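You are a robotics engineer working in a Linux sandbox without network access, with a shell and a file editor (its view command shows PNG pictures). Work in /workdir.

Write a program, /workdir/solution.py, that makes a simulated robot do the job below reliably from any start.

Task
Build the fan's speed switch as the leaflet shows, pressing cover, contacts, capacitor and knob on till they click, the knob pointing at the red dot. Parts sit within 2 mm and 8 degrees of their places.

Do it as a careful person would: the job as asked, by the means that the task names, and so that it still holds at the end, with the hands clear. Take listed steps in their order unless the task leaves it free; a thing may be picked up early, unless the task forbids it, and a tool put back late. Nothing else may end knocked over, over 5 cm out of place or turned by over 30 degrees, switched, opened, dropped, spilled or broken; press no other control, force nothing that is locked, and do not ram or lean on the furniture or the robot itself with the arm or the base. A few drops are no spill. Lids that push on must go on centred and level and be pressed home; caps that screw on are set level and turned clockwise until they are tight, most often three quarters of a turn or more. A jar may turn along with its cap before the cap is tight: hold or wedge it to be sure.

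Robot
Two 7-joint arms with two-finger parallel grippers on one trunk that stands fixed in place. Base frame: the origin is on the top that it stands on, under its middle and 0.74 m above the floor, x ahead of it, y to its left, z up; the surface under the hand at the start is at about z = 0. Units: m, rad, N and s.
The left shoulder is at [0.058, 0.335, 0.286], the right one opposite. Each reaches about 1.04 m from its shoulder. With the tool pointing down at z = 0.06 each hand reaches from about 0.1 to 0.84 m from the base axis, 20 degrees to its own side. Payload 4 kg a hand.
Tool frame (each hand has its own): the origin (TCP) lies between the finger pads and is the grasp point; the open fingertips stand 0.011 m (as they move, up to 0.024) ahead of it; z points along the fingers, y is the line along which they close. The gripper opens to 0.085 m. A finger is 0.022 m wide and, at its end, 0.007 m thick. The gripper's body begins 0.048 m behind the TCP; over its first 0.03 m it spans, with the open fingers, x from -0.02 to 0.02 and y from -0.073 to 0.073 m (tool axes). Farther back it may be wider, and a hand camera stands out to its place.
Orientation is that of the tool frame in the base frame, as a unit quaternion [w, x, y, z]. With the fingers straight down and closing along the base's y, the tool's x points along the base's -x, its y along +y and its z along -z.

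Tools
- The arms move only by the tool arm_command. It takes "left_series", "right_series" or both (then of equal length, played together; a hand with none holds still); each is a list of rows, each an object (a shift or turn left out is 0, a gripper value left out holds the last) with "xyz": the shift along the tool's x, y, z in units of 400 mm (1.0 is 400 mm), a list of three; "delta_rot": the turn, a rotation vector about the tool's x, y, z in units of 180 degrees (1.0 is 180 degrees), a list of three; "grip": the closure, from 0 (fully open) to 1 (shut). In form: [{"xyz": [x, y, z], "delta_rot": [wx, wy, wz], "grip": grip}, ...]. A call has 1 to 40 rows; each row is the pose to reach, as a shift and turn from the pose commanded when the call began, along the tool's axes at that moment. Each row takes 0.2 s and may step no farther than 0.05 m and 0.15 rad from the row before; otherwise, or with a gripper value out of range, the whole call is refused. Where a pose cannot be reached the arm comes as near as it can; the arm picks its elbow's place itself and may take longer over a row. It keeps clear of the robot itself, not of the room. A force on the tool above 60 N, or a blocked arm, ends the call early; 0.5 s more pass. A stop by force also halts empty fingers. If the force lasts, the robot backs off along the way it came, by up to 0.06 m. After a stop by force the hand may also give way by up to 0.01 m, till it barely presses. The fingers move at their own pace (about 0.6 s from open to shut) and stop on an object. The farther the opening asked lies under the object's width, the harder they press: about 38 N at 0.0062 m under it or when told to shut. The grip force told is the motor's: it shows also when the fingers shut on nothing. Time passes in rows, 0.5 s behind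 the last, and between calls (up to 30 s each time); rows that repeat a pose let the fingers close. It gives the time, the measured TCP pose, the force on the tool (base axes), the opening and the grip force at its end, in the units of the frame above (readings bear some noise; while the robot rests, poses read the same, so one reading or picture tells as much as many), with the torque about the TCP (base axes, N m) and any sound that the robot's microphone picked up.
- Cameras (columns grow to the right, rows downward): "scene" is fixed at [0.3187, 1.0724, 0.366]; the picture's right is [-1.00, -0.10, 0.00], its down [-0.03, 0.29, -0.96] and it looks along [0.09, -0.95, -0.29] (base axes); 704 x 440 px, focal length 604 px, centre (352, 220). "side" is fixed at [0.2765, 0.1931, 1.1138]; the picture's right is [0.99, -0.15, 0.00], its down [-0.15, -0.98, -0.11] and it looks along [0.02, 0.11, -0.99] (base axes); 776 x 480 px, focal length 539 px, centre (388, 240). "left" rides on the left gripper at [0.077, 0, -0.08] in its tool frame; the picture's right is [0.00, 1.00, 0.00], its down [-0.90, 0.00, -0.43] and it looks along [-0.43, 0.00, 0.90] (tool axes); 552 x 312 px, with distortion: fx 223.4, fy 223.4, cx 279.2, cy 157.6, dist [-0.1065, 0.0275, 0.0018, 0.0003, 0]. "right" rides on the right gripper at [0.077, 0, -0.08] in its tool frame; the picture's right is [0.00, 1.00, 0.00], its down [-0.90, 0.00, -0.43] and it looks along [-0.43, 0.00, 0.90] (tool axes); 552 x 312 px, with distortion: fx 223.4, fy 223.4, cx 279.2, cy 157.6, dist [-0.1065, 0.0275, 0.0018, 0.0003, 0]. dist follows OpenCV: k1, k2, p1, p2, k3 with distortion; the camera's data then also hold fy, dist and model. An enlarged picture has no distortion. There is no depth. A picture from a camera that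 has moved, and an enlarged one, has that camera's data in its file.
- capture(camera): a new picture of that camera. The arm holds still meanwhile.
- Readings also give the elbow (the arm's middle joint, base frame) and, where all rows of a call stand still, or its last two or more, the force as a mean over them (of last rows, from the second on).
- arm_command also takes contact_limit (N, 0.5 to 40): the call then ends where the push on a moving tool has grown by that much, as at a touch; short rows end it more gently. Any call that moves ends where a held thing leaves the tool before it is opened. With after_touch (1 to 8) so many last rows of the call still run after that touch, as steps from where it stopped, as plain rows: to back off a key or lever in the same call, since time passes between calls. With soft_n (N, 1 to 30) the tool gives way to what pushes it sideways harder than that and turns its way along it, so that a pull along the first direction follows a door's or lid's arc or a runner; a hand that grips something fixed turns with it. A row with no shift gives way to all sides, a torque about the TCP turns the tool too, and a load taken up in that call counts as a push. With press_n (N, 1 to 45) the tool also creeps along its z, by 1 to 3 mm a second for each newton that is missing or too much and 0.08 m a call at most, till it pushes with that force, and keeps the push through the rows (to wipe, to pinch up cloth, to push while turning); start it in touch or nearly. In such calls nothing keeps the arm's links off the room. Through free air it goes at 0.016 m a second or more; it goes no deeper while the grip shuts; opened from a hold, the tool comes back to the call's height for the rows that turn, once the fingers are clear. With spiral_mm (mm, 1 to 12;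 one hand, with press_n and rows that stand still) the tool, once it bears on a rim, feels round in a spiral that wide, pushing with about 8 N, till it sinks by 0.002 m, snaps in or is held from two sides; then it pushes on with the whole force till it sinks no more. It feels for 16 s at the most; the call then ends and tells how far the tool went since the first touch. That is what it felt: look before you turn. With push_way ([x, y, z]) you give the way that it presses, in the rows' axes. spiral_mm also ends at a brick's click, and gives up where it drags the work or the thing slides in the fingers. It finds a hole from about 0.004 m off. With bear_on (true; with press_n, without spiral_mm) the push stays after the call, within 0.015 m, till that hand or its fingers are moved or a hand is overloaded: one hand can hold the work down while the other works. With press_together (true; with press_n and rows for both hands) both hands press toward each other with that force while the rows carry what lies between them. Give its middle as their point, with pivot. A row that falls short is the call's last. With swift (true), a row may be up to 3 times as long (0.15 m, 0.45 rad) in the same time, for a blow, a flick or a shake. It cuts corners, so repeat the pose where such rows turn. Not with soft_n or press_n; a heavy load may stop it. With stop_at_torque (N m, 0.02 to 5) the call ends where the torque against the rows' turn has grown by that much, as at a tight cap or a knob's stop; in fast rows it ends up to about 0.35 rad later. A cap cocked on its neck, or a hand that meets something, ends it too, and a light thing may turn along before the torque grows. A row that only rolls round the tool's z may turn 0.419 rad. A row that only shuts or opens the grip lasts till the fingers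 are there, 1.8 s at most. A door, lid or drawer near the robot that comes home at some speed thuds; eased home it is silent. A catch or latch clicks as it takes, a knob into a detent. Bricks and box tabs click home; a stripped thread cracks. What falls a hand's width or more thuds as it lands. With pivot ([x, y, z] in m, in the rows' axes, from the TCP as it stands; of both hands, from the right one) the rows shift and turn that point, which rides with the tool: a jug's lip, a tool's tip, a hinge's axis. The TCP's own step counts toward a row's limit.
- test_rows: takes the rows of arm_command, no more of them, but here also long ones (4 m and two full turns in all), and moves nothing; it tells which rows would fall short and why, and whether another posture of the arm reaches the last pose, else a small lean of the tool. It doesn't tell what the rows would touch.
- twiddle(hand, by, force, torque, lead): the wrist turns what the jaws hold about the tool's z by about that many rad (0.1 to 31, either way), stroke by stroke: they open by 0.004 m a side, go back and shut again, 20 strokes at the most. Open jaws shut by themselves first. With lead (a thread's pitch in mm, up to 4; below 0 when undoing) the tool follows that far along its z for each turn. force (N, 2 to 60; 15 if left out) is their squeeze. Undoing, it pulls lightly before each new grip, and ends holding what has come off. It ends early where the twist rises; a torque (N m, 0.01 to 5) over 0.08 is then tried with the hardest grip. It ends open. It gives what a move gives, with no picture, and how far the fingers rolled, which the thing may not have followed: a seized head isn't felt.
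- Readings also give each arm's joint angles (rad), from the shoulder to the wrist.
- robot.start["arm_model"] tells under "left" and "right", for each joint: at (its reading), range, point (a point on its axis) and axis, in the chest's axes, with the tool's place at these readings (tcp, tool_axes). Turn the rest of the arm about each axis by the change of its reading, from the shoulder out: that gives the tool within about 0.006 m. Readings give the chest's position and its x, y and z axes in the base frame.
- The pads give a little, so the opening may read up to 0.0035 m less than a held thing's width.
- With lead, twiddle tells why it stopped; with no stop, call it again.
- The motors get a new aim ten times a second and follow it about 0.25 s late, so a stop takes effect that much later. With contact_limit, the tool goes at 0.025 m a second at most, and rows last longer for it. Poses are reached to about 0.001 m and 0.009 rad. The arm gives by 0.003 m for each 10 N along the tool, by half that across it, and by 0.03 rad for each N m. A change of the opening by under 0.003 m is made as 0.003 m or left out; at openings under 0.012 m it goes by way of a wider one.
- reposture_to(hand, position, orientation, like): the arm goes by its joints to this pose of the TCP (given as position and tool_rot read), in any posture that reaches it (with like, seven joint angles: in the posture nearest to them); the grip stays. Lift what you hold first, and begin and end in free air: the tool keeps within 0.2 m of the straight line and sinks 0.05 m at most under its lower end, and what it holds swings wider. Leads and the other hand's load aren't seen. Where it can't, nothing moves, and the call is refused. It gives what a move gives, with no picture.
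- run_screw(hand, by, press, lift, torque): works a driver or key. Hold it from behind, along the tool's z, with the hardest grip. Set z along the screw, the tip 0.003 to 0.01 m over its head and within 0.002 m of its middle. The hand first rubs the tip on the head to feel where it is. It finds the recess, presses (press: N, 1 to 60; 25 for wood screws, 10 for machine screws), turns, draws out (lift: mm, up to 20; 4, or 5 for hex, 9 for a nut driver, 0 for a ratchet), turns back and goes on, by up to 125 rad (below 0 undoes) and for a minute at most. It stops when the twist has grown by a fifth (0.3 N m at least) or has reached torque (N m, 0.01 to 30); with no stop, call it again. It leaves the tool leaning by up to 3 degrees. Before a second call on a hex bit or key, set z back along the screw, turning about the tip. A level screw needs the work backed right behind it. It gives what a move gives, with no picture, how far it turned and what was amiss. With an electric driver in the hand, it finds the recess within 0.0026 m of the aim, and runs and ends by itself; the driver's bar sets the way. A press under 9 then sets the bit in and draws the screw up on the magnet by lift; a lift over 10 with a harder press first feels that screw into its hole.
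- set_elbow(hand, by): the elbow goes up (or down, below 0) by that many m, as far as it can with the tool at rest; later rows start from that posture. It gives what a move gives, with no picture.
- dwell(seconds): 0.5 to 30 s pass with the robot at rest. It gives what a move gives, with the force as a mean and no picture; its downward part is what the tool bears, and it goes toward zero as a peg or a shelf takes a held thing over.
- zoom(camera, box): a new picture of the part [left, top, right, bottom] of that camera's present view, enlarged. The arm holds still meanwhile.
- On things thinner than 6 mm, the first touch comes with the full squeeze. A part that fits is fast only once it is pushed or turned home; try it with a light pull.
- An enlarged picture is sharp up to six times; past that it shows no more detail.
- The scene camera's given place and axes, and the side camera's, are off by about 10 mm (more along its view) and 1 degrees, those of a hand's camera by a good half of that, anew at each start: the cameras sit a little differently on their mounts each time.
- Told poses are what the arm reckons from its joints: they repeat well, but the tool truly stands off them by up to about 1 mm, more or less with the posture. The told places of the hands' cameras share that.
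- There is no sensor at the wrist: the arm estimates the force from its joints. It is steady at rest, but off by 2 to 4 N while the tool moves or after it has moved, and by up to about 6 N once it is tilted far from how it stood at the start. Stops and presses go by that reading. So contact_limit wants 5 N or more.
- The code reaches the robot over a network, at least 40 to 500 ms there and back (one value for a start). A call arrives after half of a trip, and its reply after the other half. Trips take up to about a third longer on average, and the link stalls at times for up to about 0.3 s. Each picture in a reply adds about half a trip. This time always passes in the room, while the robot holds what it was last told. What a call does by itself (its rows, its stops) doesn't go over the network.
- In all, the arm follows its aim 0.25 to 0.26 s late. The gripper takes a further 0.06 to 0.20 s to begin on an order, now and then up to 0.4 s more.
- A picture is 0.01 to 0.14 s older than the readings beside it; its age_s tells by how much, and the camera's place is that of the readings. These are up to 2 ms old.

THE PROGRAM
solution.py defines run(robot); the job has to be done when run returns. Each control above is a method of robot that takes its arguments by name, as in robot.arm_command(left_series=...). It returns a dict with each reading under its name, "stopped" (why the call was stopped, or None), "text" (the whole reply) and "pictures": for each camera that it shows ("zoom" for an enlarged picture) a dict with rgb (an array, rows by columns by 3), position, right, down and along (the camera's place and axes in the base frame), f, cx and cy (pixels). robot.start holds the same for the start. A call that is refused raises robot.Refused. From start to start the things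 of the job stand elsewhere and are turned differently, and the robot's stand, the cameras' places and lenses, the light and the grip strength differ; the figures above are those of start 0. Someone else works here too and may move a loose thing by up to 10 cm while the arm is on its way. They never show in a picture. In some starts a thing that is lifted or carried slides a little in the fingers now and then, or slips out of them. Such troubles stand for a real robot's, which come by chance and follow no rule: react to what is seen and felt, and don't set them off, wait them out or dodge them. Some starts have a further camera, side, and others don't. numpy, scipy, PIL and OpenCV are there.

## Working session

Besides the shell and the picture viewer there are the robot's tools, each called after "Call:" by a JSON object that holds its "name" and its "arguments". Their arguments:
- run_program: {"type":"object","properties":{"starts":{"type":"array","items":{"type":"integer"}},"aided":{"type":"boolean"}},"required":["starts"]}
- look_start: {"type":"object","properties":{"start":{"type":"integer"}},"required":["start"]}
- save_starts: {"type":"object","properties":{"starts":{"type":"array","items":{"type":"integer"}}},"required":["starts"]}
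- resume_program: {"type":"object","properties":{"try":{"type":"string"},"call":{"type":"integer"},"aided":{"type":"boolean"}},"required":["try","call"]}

Start 0 reads:
time: 0.0
left_position: [0.4189, 0.5961, 0.258]
left_tool_rot: [0.0, 0.0, 1.0, 0.0]
left_ft_force: [0.0, 0.0, 0.0]
left_moment: [0.0, 0.0, 0.0]
left_opening: 0.0851
left_finger_force: 0.1
left_joint angles: [-0.386, 0.377, 0.365, 1.569, -0.14, 1.22, -2.367]
left_elbow: [0.2029, 0.3941, 0.6761]
right_position: [0.3736, -0.3357, 0.2442]
right_tool_rot: [0.001, 0.001, 1.0, 0.001]
right_ft_force: [0.0, 0.0, 0.0]
right_moment: [0.0, 0.0, 0.0]
right_opening: 0.0851
right_finger_force: 0.0
right_joint angles: [-2.14, -0.82, -1.232, 1.958, -0.764, 1.539, -2.066]
right_elbow: [0.2201, -0.062, 0.5678]
chest position: [0.0001, -0.0001, 0.2858]
chest axes: [[1.0, 0.0, 0.0], [0.0, 1.0, 0.0], [0.0, 0.0, 1.0]]
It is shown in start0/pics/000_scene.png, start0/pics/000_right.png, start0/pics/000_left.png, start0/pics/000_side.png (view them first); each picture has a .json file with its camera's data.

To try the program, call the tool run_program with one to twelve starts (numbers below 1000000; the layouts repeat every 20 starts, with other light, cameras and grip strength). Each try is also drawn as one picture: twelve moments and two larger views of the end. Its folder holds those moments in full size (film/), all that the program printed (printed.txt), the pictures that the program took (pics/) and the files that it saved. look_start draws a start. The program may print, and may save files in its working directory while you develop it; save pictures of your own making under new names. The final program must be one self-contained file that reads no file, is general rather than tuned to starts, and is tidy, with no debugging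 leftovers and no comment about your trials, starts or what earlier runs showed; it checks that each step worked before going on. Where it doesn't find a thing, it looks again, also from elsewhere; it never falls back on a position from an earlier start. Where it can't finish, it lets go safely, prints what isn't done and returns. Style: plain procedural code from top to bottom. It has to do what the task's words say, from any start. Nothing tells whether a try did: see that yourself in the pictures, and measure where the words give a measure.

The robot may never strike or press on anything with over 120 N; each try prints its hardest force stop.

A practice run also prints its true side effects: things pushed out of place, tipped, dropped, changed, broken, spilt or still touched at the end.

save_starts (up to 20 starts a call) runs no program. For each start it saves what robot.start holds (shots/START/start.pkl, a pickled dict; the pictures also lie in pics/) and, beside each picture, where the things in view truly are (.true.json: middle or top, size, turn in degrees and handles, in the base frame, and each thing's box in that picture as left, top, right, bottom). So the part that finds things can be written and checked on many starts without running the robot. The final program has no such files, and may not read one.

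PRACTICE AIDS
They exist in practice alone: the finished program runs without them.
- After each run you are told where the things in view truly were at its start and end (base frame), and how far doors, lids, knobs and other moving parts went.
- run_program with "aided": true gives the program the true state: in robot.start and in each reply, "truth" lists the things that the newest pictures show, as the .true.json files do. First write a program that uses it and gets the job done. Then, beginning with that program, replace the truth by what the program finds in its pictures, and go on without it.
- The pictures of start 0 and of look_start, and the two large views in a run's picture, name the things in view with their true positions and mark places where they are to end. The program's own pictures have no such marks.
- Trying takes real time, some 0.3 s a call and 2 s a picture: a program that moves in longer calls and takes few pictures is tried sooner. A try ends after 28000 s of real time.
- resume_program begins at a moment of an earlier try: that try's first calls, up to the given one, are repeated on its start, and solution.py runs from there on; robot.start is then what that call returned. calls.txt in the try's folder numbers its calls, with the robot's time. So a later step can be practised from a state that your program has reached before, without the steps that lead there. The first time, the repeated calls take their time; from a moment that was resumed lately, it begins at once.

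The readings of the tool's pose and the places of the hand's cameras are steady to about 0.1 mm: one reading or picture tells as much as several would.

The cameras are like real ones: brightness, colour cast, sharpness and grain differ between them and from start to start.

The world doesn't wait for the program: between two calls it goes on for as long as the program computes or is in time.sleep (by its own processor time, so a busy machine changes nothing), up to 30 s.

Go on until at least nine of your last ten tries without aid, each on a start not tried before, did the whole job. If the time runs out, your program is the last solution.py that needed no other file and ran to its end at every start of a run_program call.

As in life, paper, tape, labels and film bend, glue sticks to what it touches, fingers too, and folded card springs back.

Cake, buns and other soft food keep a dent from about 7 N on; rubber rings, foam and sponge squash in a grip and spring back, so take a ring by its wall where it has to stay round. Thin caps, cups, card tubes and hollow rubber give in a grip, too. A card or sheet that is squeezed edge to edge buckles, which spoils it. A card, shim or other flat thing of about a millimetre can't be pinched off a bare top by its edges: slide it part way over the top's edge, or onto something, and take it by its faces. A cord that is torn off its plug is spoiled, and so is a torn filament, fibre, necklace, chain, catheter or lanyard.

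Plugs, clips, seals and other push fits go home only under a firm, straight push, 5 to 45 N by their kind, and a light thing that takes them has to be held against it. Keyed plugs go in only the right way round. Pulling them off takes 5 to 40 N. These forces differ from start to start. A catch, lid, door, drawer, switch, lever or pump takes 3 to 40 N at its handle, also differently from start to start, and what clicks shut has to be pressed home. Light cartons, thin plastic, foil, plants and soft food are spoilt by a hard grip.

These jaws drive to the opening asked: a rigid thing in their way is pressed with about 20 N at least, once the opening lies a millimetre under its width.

```bash
cd /workdir; ls -laR . | head -50; for f in start0/pics/*.json; do echo $f; cat $f; echo; done; nproc; free -g; python3 -V; python3 -c "import cv2, scipy, numpy; print(cv2.__version__, scipy.__version__, numpy.__version__)"; pip list 2>/dev/null
```

```text
.:
total 16
drwxr-xr-x  4 agent agent 4096 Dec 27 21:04 .
drwxr-xr-x 22 root  root  4096 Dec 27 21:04 ..
drwxr-xr-x  2 agent agent 4096 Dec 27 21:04 pics
drwxr-xr-x  3 agent agent 4096 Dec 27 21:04 start0

./pics:
total 8
drwxr-xr-x 2 agent agent 4096 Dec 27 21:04 .
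drwxr-xr-x 4 agent agent 4096 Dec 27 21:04 ..

./start0:
total 12
drwxr-xr-x 3 agent agent 4096 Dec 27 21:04 .
drwxr-xr-x 4 agent agent 4096 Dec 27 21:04 ..
drwxr-xr-x 2 agent agent 4096 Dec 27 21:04 pics

./start0/pics:
total 1536
drwxr-xr-x 2 agent agent   4096 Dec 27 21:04 .
drwxr-xr-x 3 agent agent   4096 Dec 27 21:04 ..
-rw-r--r-- 1 agent agent    274 Jan  1  1970 000_left.json
-rw-r--r-- 1 agent agent 285607 Jan  1  1970 000_left.png
-rw-r--r-- 1 agent agent    274 Jan  1  1970 000_right.json
-rw-r--r-- 1 agent agent 227131 Jan  1  1970 000_right.png
-rw-r--r-- 1 agent agent    198 Jan  1  1970 000_scene.json
-rw-r--r-- 1 agent agent 432612 Jan  1  1970 000_scene.png
-rw-r--r-- 1 agent agent    198 Jan  1  1970 000_side.json
-rw-r--r-- 1 agent agent 595044 Jan  1  1970 000_side.png
start0/pics/000_left.json
{"position": [0.3417, 0.5956, 0.3383], "right": [-0.0008, 1.0, -0.0002], "down": [0.9026, 0.0009, 0.4305], "along": [0.4305, 0.0002, -0.9026], "f": 223.4, "cx": 279.2, "cy": 157.6, "fy": 223.4, "dist": [-0.1065, 0.0275, 0.0018, 0.0003, 0], "model": "radial", "age_s": 0.028}
start0/pics/000_right.json
{"position": [0.2964, -0.3355, 0.3247], "right": [0.0004, 1.0, 0.0006], "down": [0.9021, -0.0006, 0.4315], "along": [0.4315, 0.0003, -0.9021], "f": 223.4, "cx": 279.2, "cy": 157.6, "fy": 223.4, "dist": [-0.1065, 0.0275, 0.0018, 0.0003, 0], "model": "radial", "age_s": 0.032}
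start0/pics/000_scene.json
{"position": [0.3187, 1.0724, 0.366], "right": [-0.9952, -0.0978, 0.0], "down": [-0.0283, 0.2877, -0.9573], "along": [0.0936, -0.9527, -0.2891], "f": 604.4, "cx": 352.0, "cy": 220.0, "age_s": 0.036}
start0/pics/000_side.json
{"position": [0.2765, 0.1931, 1.1138], "right": [0.9881, -0.1538, 0.0], "down": [-0.1529, -0.9823, -0.1085], "along": [0.0167, 0.1072, -0.9941], "f": 538.8, "cx": 388.0, "cy": 240.0, "age_s": 0.034}
2
               total        used        free      shared  buff/cache   available
Mem:               3           0           3           0           0           3
Swap:              0           0           0
Python 3.13.15
4.12.0 1.16.1 2.3.5
```

View /workdir/start0/pics/000_scene.png

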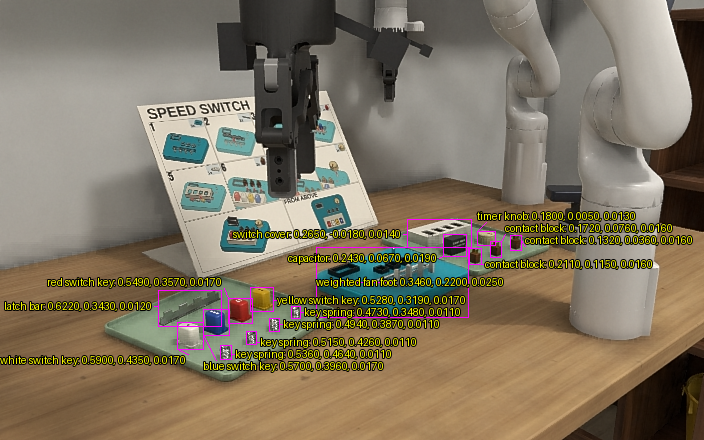

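View /workdir/start0/pics/000_side.png

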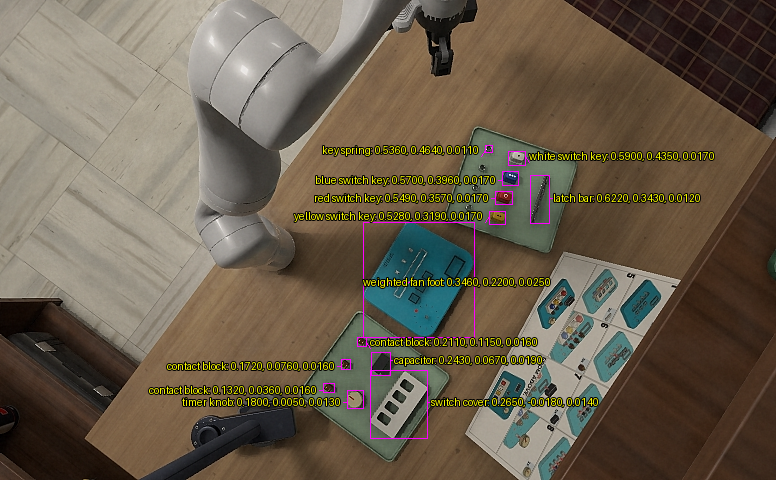

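View /workdir/start0/pics/000_left.png

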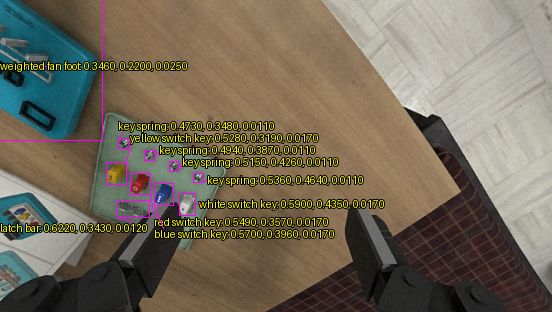

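View /workdir/start0/pics/000_right.png

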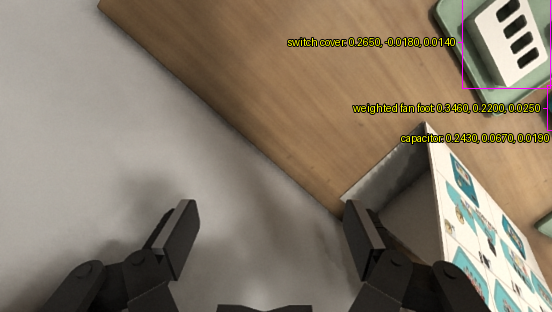

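Call:
{"name": "save_starts", "arguments": {"starts": [0,1,2,3,4,5,6,7,8,9,10,11,12,13,14,15,16,17,18,19]}}

```text
shots/0: start.pkl, pics/000_scene.true.json, pics/000_right.true.json, pics/000_left.true.json, pics/000_side.true.json
shots/1: start.pkl, pics/000_scene.true.json, pics/000_right.true.json, pics/000_left.true.json, pics/000_side.true.json
shots/2: start.pkl, pics/000_scene.true.json, pics/000_right.true.json, pics/000_left.true.json, pics/000_side.true.json
shots/3: start.pkl, pics/000_scene.true.json, pics/000_right.true.json, pics/000_left.true.json, pics/000_side.true.json
shots/4: start.pkl, pics/000_scene.true.json, pics/000_right.true.json, pics/000_left.true.json, pics/000_side.true.json
shots/5: start.pkl, pics/000_scene.true.json, pics/000_right.true.json, pics/000_left.true.json, pics/000_side.true.json
shots/6: start.pkl, pics/000_scene.true.json, pics/000_right.true.json, pics/000_left.true.json, pics/000_side.true.json
shots/7: start.pkl, pics/000_scene.true.json, pics/000_right.true.json, pics/000_left.true.json, pics/000_side.true.json
shots/8: start.pkl, pics/000_scene.true.json, pics/000_right.true.json, pics/000_left.true.json, pics/000_side.true.json
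shots/9: start.pkl, pics/000_scene.true.json, pics/000_right.true.json, pics/000_left.true.json, pics/000_side.true.json
shots/10: start.pkl, pics/000_scene.true.json, pics/000_right.true.json, pics/000_left.true.json, pics/000_side.true.json
shots/11: start.pkl, pics/000_scene.true.json, pics/000_right.true.json, pics/000_left.true.json, pics/000_side.true.json
shots/12: start.pkl, pics/000_scene.true.json, pics/000_right.true.json, pics/000_left.true.json, pics/000_side.true.json
shots/13: start.pkl, pics/000_scene.true.json, pics/000_right.true.json, pics/000_left.true.json, pics/000_side.true.json
shots/14: start.pkl, pics/000_scene.true.json, pics/000_right.true.json, pics/000_left.true.json, pics/000_side.true.json
shots/15: start.pkl, pics/000_scene.true.json, pics/000_right.true.json, pics/000_left.true.json, pics/000_side.true.json
shots/16: start.pkl, pics/000_scene.true.json, pics/000_right.true.json, pics/000_left.true.json, pics/000_side.true.json
shots/17: start.pkl, pics/000_scene.true.json, pics/000_right.true.json, pics/000_left.true.json, pics/000_side.true.json
shots/18: start.pkl, pics/000_scene.true.json, pics/000_right.true.json, pics/000_left.true.json, pics/000_side.true.json
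shots/19: start.pkl, pics/000_scene.true.json, pics/000_right.true.json, pics/000_left.true.json, pics/000_side.true.json
```

```bash
cd /workdir; cat > solution.py <<'E'
import numpy as np
def run(robot):
    print({k:(v if k not in('pictures',) else list(v)) for k,v in robot.start.items()})
    r=robot.zoom(camera='scene',box=[130,85,380,280])
    print(r['text']); print({k:v for k,v in r['pictures']['zoom'].items() if k!='rgb'}, r['pictures']['zoom']['rgb'].shape)
    robot.zoom(camera='scene',box=[140,110,260,200])
    robot.zoom(camera='scene',box=[160,160,280,260])
    robot.zoom(camera='scene',box=[270,160,390,260])
    robot.zoom(camera='scene',box=[310,230,480,330])
    robot.zoom(camera='scene',box=[400,200,530,280])
    robot.zoom(camera='scene',box=[150,270,310,370])
    robot.zoom(camera='side',box=[355,215,485,345])
    robot.zoom(camera='side',box=[310,320,440,450])
    robot.zoom(camera='side',box=[450,120,580,250])
    robot.zoom(camera='side',box=[460,245,690,480])
E
```

```text
(no output)
```

Call:
{"name": "run_program", "arguments": {"starts": [0], "aided": true}}

```text
start 0: the program ran to its end; ended at 4 s after 11 calls; force stops 0; side effects: none; picture: runs/002_start0/film.png
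truly, at the start (base frame, m): weighted fan foot middle [0.346, 0.22, 0.025], turned -131.0 degrees; key spring middle [0.536, 0.464, 0.011], turned -118.0 degrees; red switch key middle [0.549, 0.357, 0.017], turned -118.0 degrees; key spring middle [0.515, 0.426, 0.011], turned -118.0 degrees; white switch key middle [0.59, 0.435, 0.017], turned -118.0 degrees; key spring middle [0.494, 0.387, 0.011], turned -118.0 degrees; yellow switch key middle [0.528, 0.319, 0.017], turned -118.0 degrees; key spring middle [0.473, 0.348, 0.011], turned -118.0 degrees; blue switch key middle [0.57, 0.396, 0.017], turned -118.0 degrees; latch bar middle [0.622, 0.343, 0.012], turned -118.0 degrees; contact block middle [0.211, 0.115, 0.016], turned -135.0 degrees; contact block middle [0.172, 0.076, 0.016], turned -135.0 degrees; contact block middle [0.132, 0.036, 0.016], turned -135.0 degrees; switch cover middle [0.265, -0.018, 0.014], turned -135.0 degrees; capacitor middle [0.243, 0.067, 0.019], turned -135.0 degrees; timer knob middle [0.18, 0.005, 0.013], turned -135.0 degrees
truly, at the end (base frame, m): weighted fan foot middle [0.346, 0.22, 0.025], turned -131.0 degrees; key spring middle [0.536, 0.464, 0.011], turned -118.0 degrees; red switch key middle [0.549, 0.357, 0.017], turned -118.0 degrees; key spring middle [0.515, 0.426, 0.011], turned -118.0 degrees; white switch key middle [0.59, 0.435, 0.017], turned -118.0 degrees; key spring middle [0.494, 0.387, 0.011], turned -118.0 degrees; yellow switch key middle [0.528, 0.319, 0.017], turned -118.0 degrees; key spring middle [0.473, 0.348, 0.011], turned -118.0 degrees; blue switch key middle [0.57, 0.396, 0.017], turned -118.0 degrees; latch bar middle [0.622, 0.343, 0.012], turned -118.0 degrees; contact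 block middle [0.211, 0.115, 0.016], turned -135.0 degrees; contact block middle [0.172, 0.076, 0.016], turned -135.0 degrees; contact block middle [0.132, 0.036, 0.016], turned -135.0 degrees; switch cover middle [0.265, -0.018, 0.014], turned -135.0 degrees; capacitor middle [0.243, 0.067, 0.019], turned -135.0 degrees; timer knob middle [0.18, 0.005, 0.013], turned -135.0 degrees
e': 'contact block', 'centre': [0.132, 0.036, 0.016], 'size': [0.012, 0.014, 0.024], 'yaw': -135.0, 'tilt': 0, 'foot_top_z': [0.004, 0.028]}, {'name': 'switch cover', 'centre': [0.265, -0.018, 0.014], 'size': [0.12, 0.057, 0.02], 'yaw': -135.0, 'tilt': 0, 'foot_top_z': [0.004, 0.024]}, {'name': 'capacitor', 'centre': [0.243, 0.067, 0.019], 'size': [0.038, 0.02, 0.029], 'yaw': -135.0, 'tilt': 0, 'foot_top_z': [0.004, 0.033]}, {'name': 'timer knob', 'centre': [0.18, 0.005, 0.013], 'size': [0.032, 0.032, 0.019], 'yaw': -135.0, 'tilt': 0, 'foot_top_z': [0.004, 0.023]}], 'pictures': ['scene', 'right', 'left', 'side'], 'arm_model': {'left': {'at': [-0.38519, 0.37734, 0.3646, 1.56957, -0.14032, 1.22033, -2.36702], 'range': [[-3.05433, 3.05433], [-2.19911, 2.19911], [-3.05433, 3.05433], [0.03491, 2.53073], [-3.05433, 3.05433], [-2.04204, 2.04204], [-3.05433, 3.05433]], 'point': [[0.06, 0.33, -0.1283], [0.058, 0.335, 0.0], [0.1274, 0.37, 0.1956], [0.2034, 0.3944, 0.3904], [0.3476, 0.5266, 0.318], [0.4188, 0.5961, 0.2817], [0.419, 0.596, 0.1142]], 'axis': [[0.0, 0.0, -1.0], [-0.3758, 0.9267, 0.0], [0.3414, 0.1385, 0.9297], [-0.6583, 0.7412, 0.1314], [0.6713, 0.657, -0.343], [-0.6994, 0.7147, 0.0001], [0.0002, 0.0003, -1.0]], 'slides': [False, False, False, False, False, False, False], 'tcp': [0.419, 0.5961, -0.0278], 'tool_axes': [[-1.0, 0.0, -0.0002], [0.0, 1.0, 0.0003], [0.0002, 0.0003, -1.0]]}, 'right':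 {'at': [-2.13925, -0.821, -1.23133, 1.95791, -0.76358, 1.53938, -2.06595], 'range': [[-3.05433, 3.05433], [-2.19911, 2.19911], [-3.05433, 3.05433], [0.03491, 2.53073], [-3.05433, 3.05433], [-2.04204, 2.04204], [-3.05433, 3.05433]], 'point': [[0.06, -0.33, -0.1283], [0.0555, -0.3271, 0.0], [0.133, -0.1939, 0.1434], [0.2199, -0.0619, 0.2824], [0.3226, -0.243, 0.2714], [0.373, -0.3361, 0.268], [0.3734, -0.3359, 0.1006]], 'axis': [[0.0, 0.0, 1.0], [0.8427, -0.5384, 0.0], [-0.394, -0.6167, -0.6815], [0.6266, 0.3623, -0.6901], [-0.4739, 0.88, 0.0316], [0.8805, 0.4741, 0.0016], [-0.0013, -0.001, 1.0]], 'slides': [False, False, False, False, False, False, False], 'tcp': [0.3736, -0.3357, -0.0415], 'tool_axes': [[-1.0, 0.0012, -0.0013], [0.0012, 1.0, 0.001], [0.0013, 0.001, -1.0]]}}}
2.26 times; it has an f, cx and cy of its own
{'position': array([0.3187, 1.0724, 0.366 ]), 'right': array([-0.9952, -0.0978,  0.    ]), 'down': array([-0.0283,  0.2877, -0.9573]), 'along': array([ 0.0936, -0.9527, -0.2891]), 'f': 1363.9, 'cx': 570.9, 'cy': 304.6, 'age_s': 0.02} (440, 704, 3)
```

```bash
cd /workdir; ls -R runs | head -80; cat runs/002_start0/calls.txt; cat shots/0/pics/000_side.true.json; echo; head -c 3000 runs/002_start0/printed.txt
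```

```text
runs:
002_start0

runs/002_start0:
calls.txt
film
film.png
pics
printed.txt
solution.py

runs/002_start0/film:
00_0s.png
01_0s.png
02_0s.png
03_0s.png
04_0s.png
05_0s.png
06_4s.png
07_4s.png
08_4s.png
09_4s.png
10_4s.png
11_4s.png

runs/002_start0/pics:
000_left.json
000_left.png
000_right.json
000_right.png
000_scene.json
000_scene.png
000_side.json
000_side.png
001_zoom.json
001_zoom.png
002_zoom.json
002_zoom.png
003_zoom.json
003_zoom.png
004_zoom.json
004_zoom.png
005_zoom.json
005_zoom.png
006_zoom.json
006_zoom.png
007_zoom.json
007_zoom.png
008_zoom.json
008_zoom.png
009_zoom.json
009_zoom.png
010_zoom.json
010_zoom.png
011_zoom.json
011_zoom.png
1 0.1 s zoom
2 0.6 s zoom
3 0.9 s zoom
4 1.2 s zoom
5 1.5 s zoom
6 1.8 s zoom
7 2.1 s zoom
8 2.5 s zoom
9 2.8 s zoom
10 3.1 s zoom
11 3.4 s zoom
{"time_s": 0.0, "things": [{"name": "weighted fan foot", "centre": [0.346, 0.22, 0.025], "size": [0.197, 0.164, 0.05], "yaw": -131.0, "tilt": 0, "foot_top_z": [0.0, 0.05], "box": [363, 222, 474, 337]}, {"name": "key spring", "centre": [0.536, 0.464, 0.011], "size": [0.013, 0.012, 0.013], "yaw": -118.0, "tilt": 0, "foot_top_z": [0.004, 0.017], "box": [485, 145, 492, 152]}, {"name": "red switch key", "centre": [0.549, 0.357, 0.017], "size": [0.02, 0.029, 0.025], "yaw": -118.0, "tilt": 0, "foot_top_z": [0.004, 0.029], "box": [495, 191, 512, 204]}, {"name": "key spring", "centre": [0.515, 0.426, 0.011], "size": [0.013, 0.012, 0.013], "yaw": -118.0, "tilt": 0, "foot_top_z": [0.004, 0.017]}, {"name": "white switch key", "centre": [0.59, 0.435, 0.017], "size": [0.02, 0.029, 0.025], "yaw": -118.0, "tilt": 0, "foot_top_z": [0.004, 0.029], "box": [508, 151, 525, 165]}, {"name": "key spring", "centre": [0.494, 0.387, 0.011], "size": [0.013, 0.012, 0.013], "yaw": -118.0, "tilt":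 0, "foot_top_z": [0.004, 0.017]}, {"name": "yellow switch key", "centre": [0.528, 0.319, 0.017], "size": [0.02, 0.029, 0.025], "yaw": -118.0, "tilt": 0, "foot_top_z": [0.004, 0.029], "box": [489, 211, 505, 224]}, {"name": "key spring", "centre": [0.473, 0.348, 0.011], "size": [0.013, 0.012, 0.013], "yaw": -118.0, "tilt": 0, "foot_top_z": [0.004, 0.017]}, {"name": "blue switch key", "centre": [0.57, 0.396, 0.017], "size": [0.02, 0.029, 0.025], "yaw": -118.0, "tilt": 0, "foot_top_z": [0.004, 0.029], "box": [502, 171, 518, 185]}, {"name": "latch bar", "centre": [0.622, 0.343, 0.012], "size": [0.104, 0.01, 0.016], "yaw": -118.0, "tilt": 0, "foot_top_z": [0.004, 0.02], "box": [530, 175, 549, 223]}, {"name": "contact block", "centre": [0.211, 0.115, 0.016], "size": [0.012, 0.014, 0.024], "yaw": -135.0, "tilt": 0, "foot_top_z": [0.004, 0.028], "box": [357, 337, 366, 346]}, {"name": "contact block", "centre": [0.172, 0.076, 0.016], "size": [0.012, 0.014, 0.024], "yaw": -135.0, "tilt": 0, "foot_top_z": [0.004, 0.028], "box": [341, 359, 350, 369]}, {"name": "contact block", "centre": [0.132, 0.036, 0.016], "size": [0.012, 0.014, 0.024], "yaw": -135.0, "tilt": 0, "foot_top_z": [0.004, 0.028], "box": [323, 383, 334, 392]}, {"name": "switch cover", "centre": [0.265, -0.018, 0.014], "size": [0.12, 0.057, 0.02], "yaw": -135.0, "tilt": 0, "foot_top_z": [0.004, 0.024], "box": [370, 370, 427, 438]}, {"name": "capacitor", "centre": [0.243, 0.067, 0.019], "size": [0.038, 0.02, 0.029], "yaw": -135.0, "tilt": 0, "foot_top_z": [0.004, 0.033], "box": [371, 352, 390, 375]}, {"name": "timer knob", "centre": [0.18, 0.005, 0.013], "size": [0.032, 0.032, 0.019], "yaw": -135.0, "tilt": 0, "foot_top_z": [0.004, 0.023], "box": [347, 390, 363, 408]}]}
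{'stopped': None, 'text': 'time: 0.0\nleft_position: [0.4189, 0.5961, 0.258]\nleft_tool_rot: [0.0, 0.0, 1.0, 0.0]\nleft_ft_force: [0.0, 0.0, 0.0]\nleft_moment: [0.0, 0.0, 0.0]\nleft_opening: 0.0851\nleft_finger_force: 0.1\nleft_joint angles: [-0.386, 0.377, 0.365, 1.569, -0.14, 1.22, -2.367]\nleft_elbow: [0.2029, 0.3941, 0.6761]\nright_position: [0.3736, -0.3357, 0.2442]\nright_tool_rot: [0.001, 0.001, 1.0, 0.001]\nright_ft_force: [0.0, 0.0, 0.0]\nright_moment: [0.0, 0.0, 0.0]\nright_opening: 0.0851\nright_finger_force: 0.0\nright_joint angles: [-2.14, -0.82, -1.232, 1.958, -0.764, 1.539, -2.066]\nright_elbow: [0.2201, -0.062, 0.5678]\nchest position: [0.0001, -0.0001, 0.2858]\nchest axes: [[1.0, 0.0, 0.0], [0.0, 1.0, 0.0], [0.0, 0.0, 1.0]]', 'time': 0.0, 'left_position': [0.4189, 0.5961, 0.258], 'left_tool_rot': [0.0, 0.0, 1.0, 0.0], 'left_ft_force': [0.0, 0.0, 0.0], 'left_moment': [0.0, 0.0, 0.0], 'left_opening': 0.0851, 'left_finger_force': 0.1, 'left_joint angles': [-0.386, 0.377, 0.365, 1.569, -0.14, 1.22, -2.367], 'left_elbow': [0.2029, 0.3941, 0.6761], 'right_position': [0.3736, -0.3357, 0.2442], 'right_tool_rot': [0.001, 0.001, 1.0, 0.001], 'right_ft_force': [0.0, 0.0, 0.0], 'right_moment': [0.0, 0.0, 0.0], 'right_opening': 0.0851, 'right_finger_force': 0.0, 'right_joint angles': [-2.14, -0.82, -1.232, 1.958, -0.764, 1.539, -2.066], 'right_elbow': [0.2201, -0.062, 0.5678], 'chest position': [0.0001, -0.0001, 0.2858], 'chest axes': [[1.0, 0.0, 0.0], [0.0, 1.0, 0.0], [0.0, 0.0, 1.0]], 'truth': [{'name': 'weighted fan foot', 'centre': [0.346, 0.22, 0.025], 'size': [0.197, 0.164, 0.05], 'yaw': -131.0, 'tilt': 0, 'foot_top_z': [0.0, 0.05]}, {'name': 'key spring', 'centre': [0.536, 0.464, 0.011], 'size': [0.013, 0.012, 0.013], 'yaw': -118.0, 'tilt': 0, 'foot_top_z': [0.004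, 0.017]}, {'name': 'red switch key', 'centre': [0.549, 0.357, 0.017], 'size': [0.02, 0.029, 0.025], 'yaw': -118.0, 'tilt': 0, 'foot_top_z': [0.004, 0.029]}, {'name': 'key spring', 'centre': [0.515, 0.426, 0.011], 'size': [0.013, 0.012, 0.013], 'yaw': -118.0, 'tilt': 0, 'foot_top_z': [0.004, 0.017]}, {'name': 'white switch key', 'centre': [0.59, 0.435, 0.017], 'size': [0.02, 0.029, 0.025], 'yaw': -118.0, 'tilt': 0, 'foot_top_z': [0.004, 0.029]}, {'name': 'key spring', 'centre': [0.494, 0.387, 0.011], 'size': [0.013, 0.012, 0.013], 'yaw': -118.0, 'tilt': 0, 'foot_top_z': [0.004, 0.017]}, {'name': 'yellow switch key', 'centre': [0.528, 0.319, 0.017], 'size': [0.02, 0.029, 0.025], 'yaw': -118.0, 'tilt': 0, 'foot_top_z': [0.004, 0.029]}, {'name': 'key spring', 'centre': [0.473, 0.348, 0.011], 'size': [0.013, 0.012, 0.013], 'yaw': -118.0, 'tilt': 0, 'foot_top_z': [0.004, 0.017]}, {'name': 'blue switch key', 'centre': [0.57, 0.396, 0.017], 'size': [0.02, 0.029, 0.025], 'yaw': -118.0, 'tilt': 0, 'foot_top_z': [0.004, 0.029]}, {'name': 'latch bar', 'centre': [0.622, 0.343, 0.012], 'size': [0.104, 0.01, 0.016], 'yaw': -118.0, 'tilt': 0, 'foot_top_z': [0.004, 0.02]}, {'name': 'contact b
```

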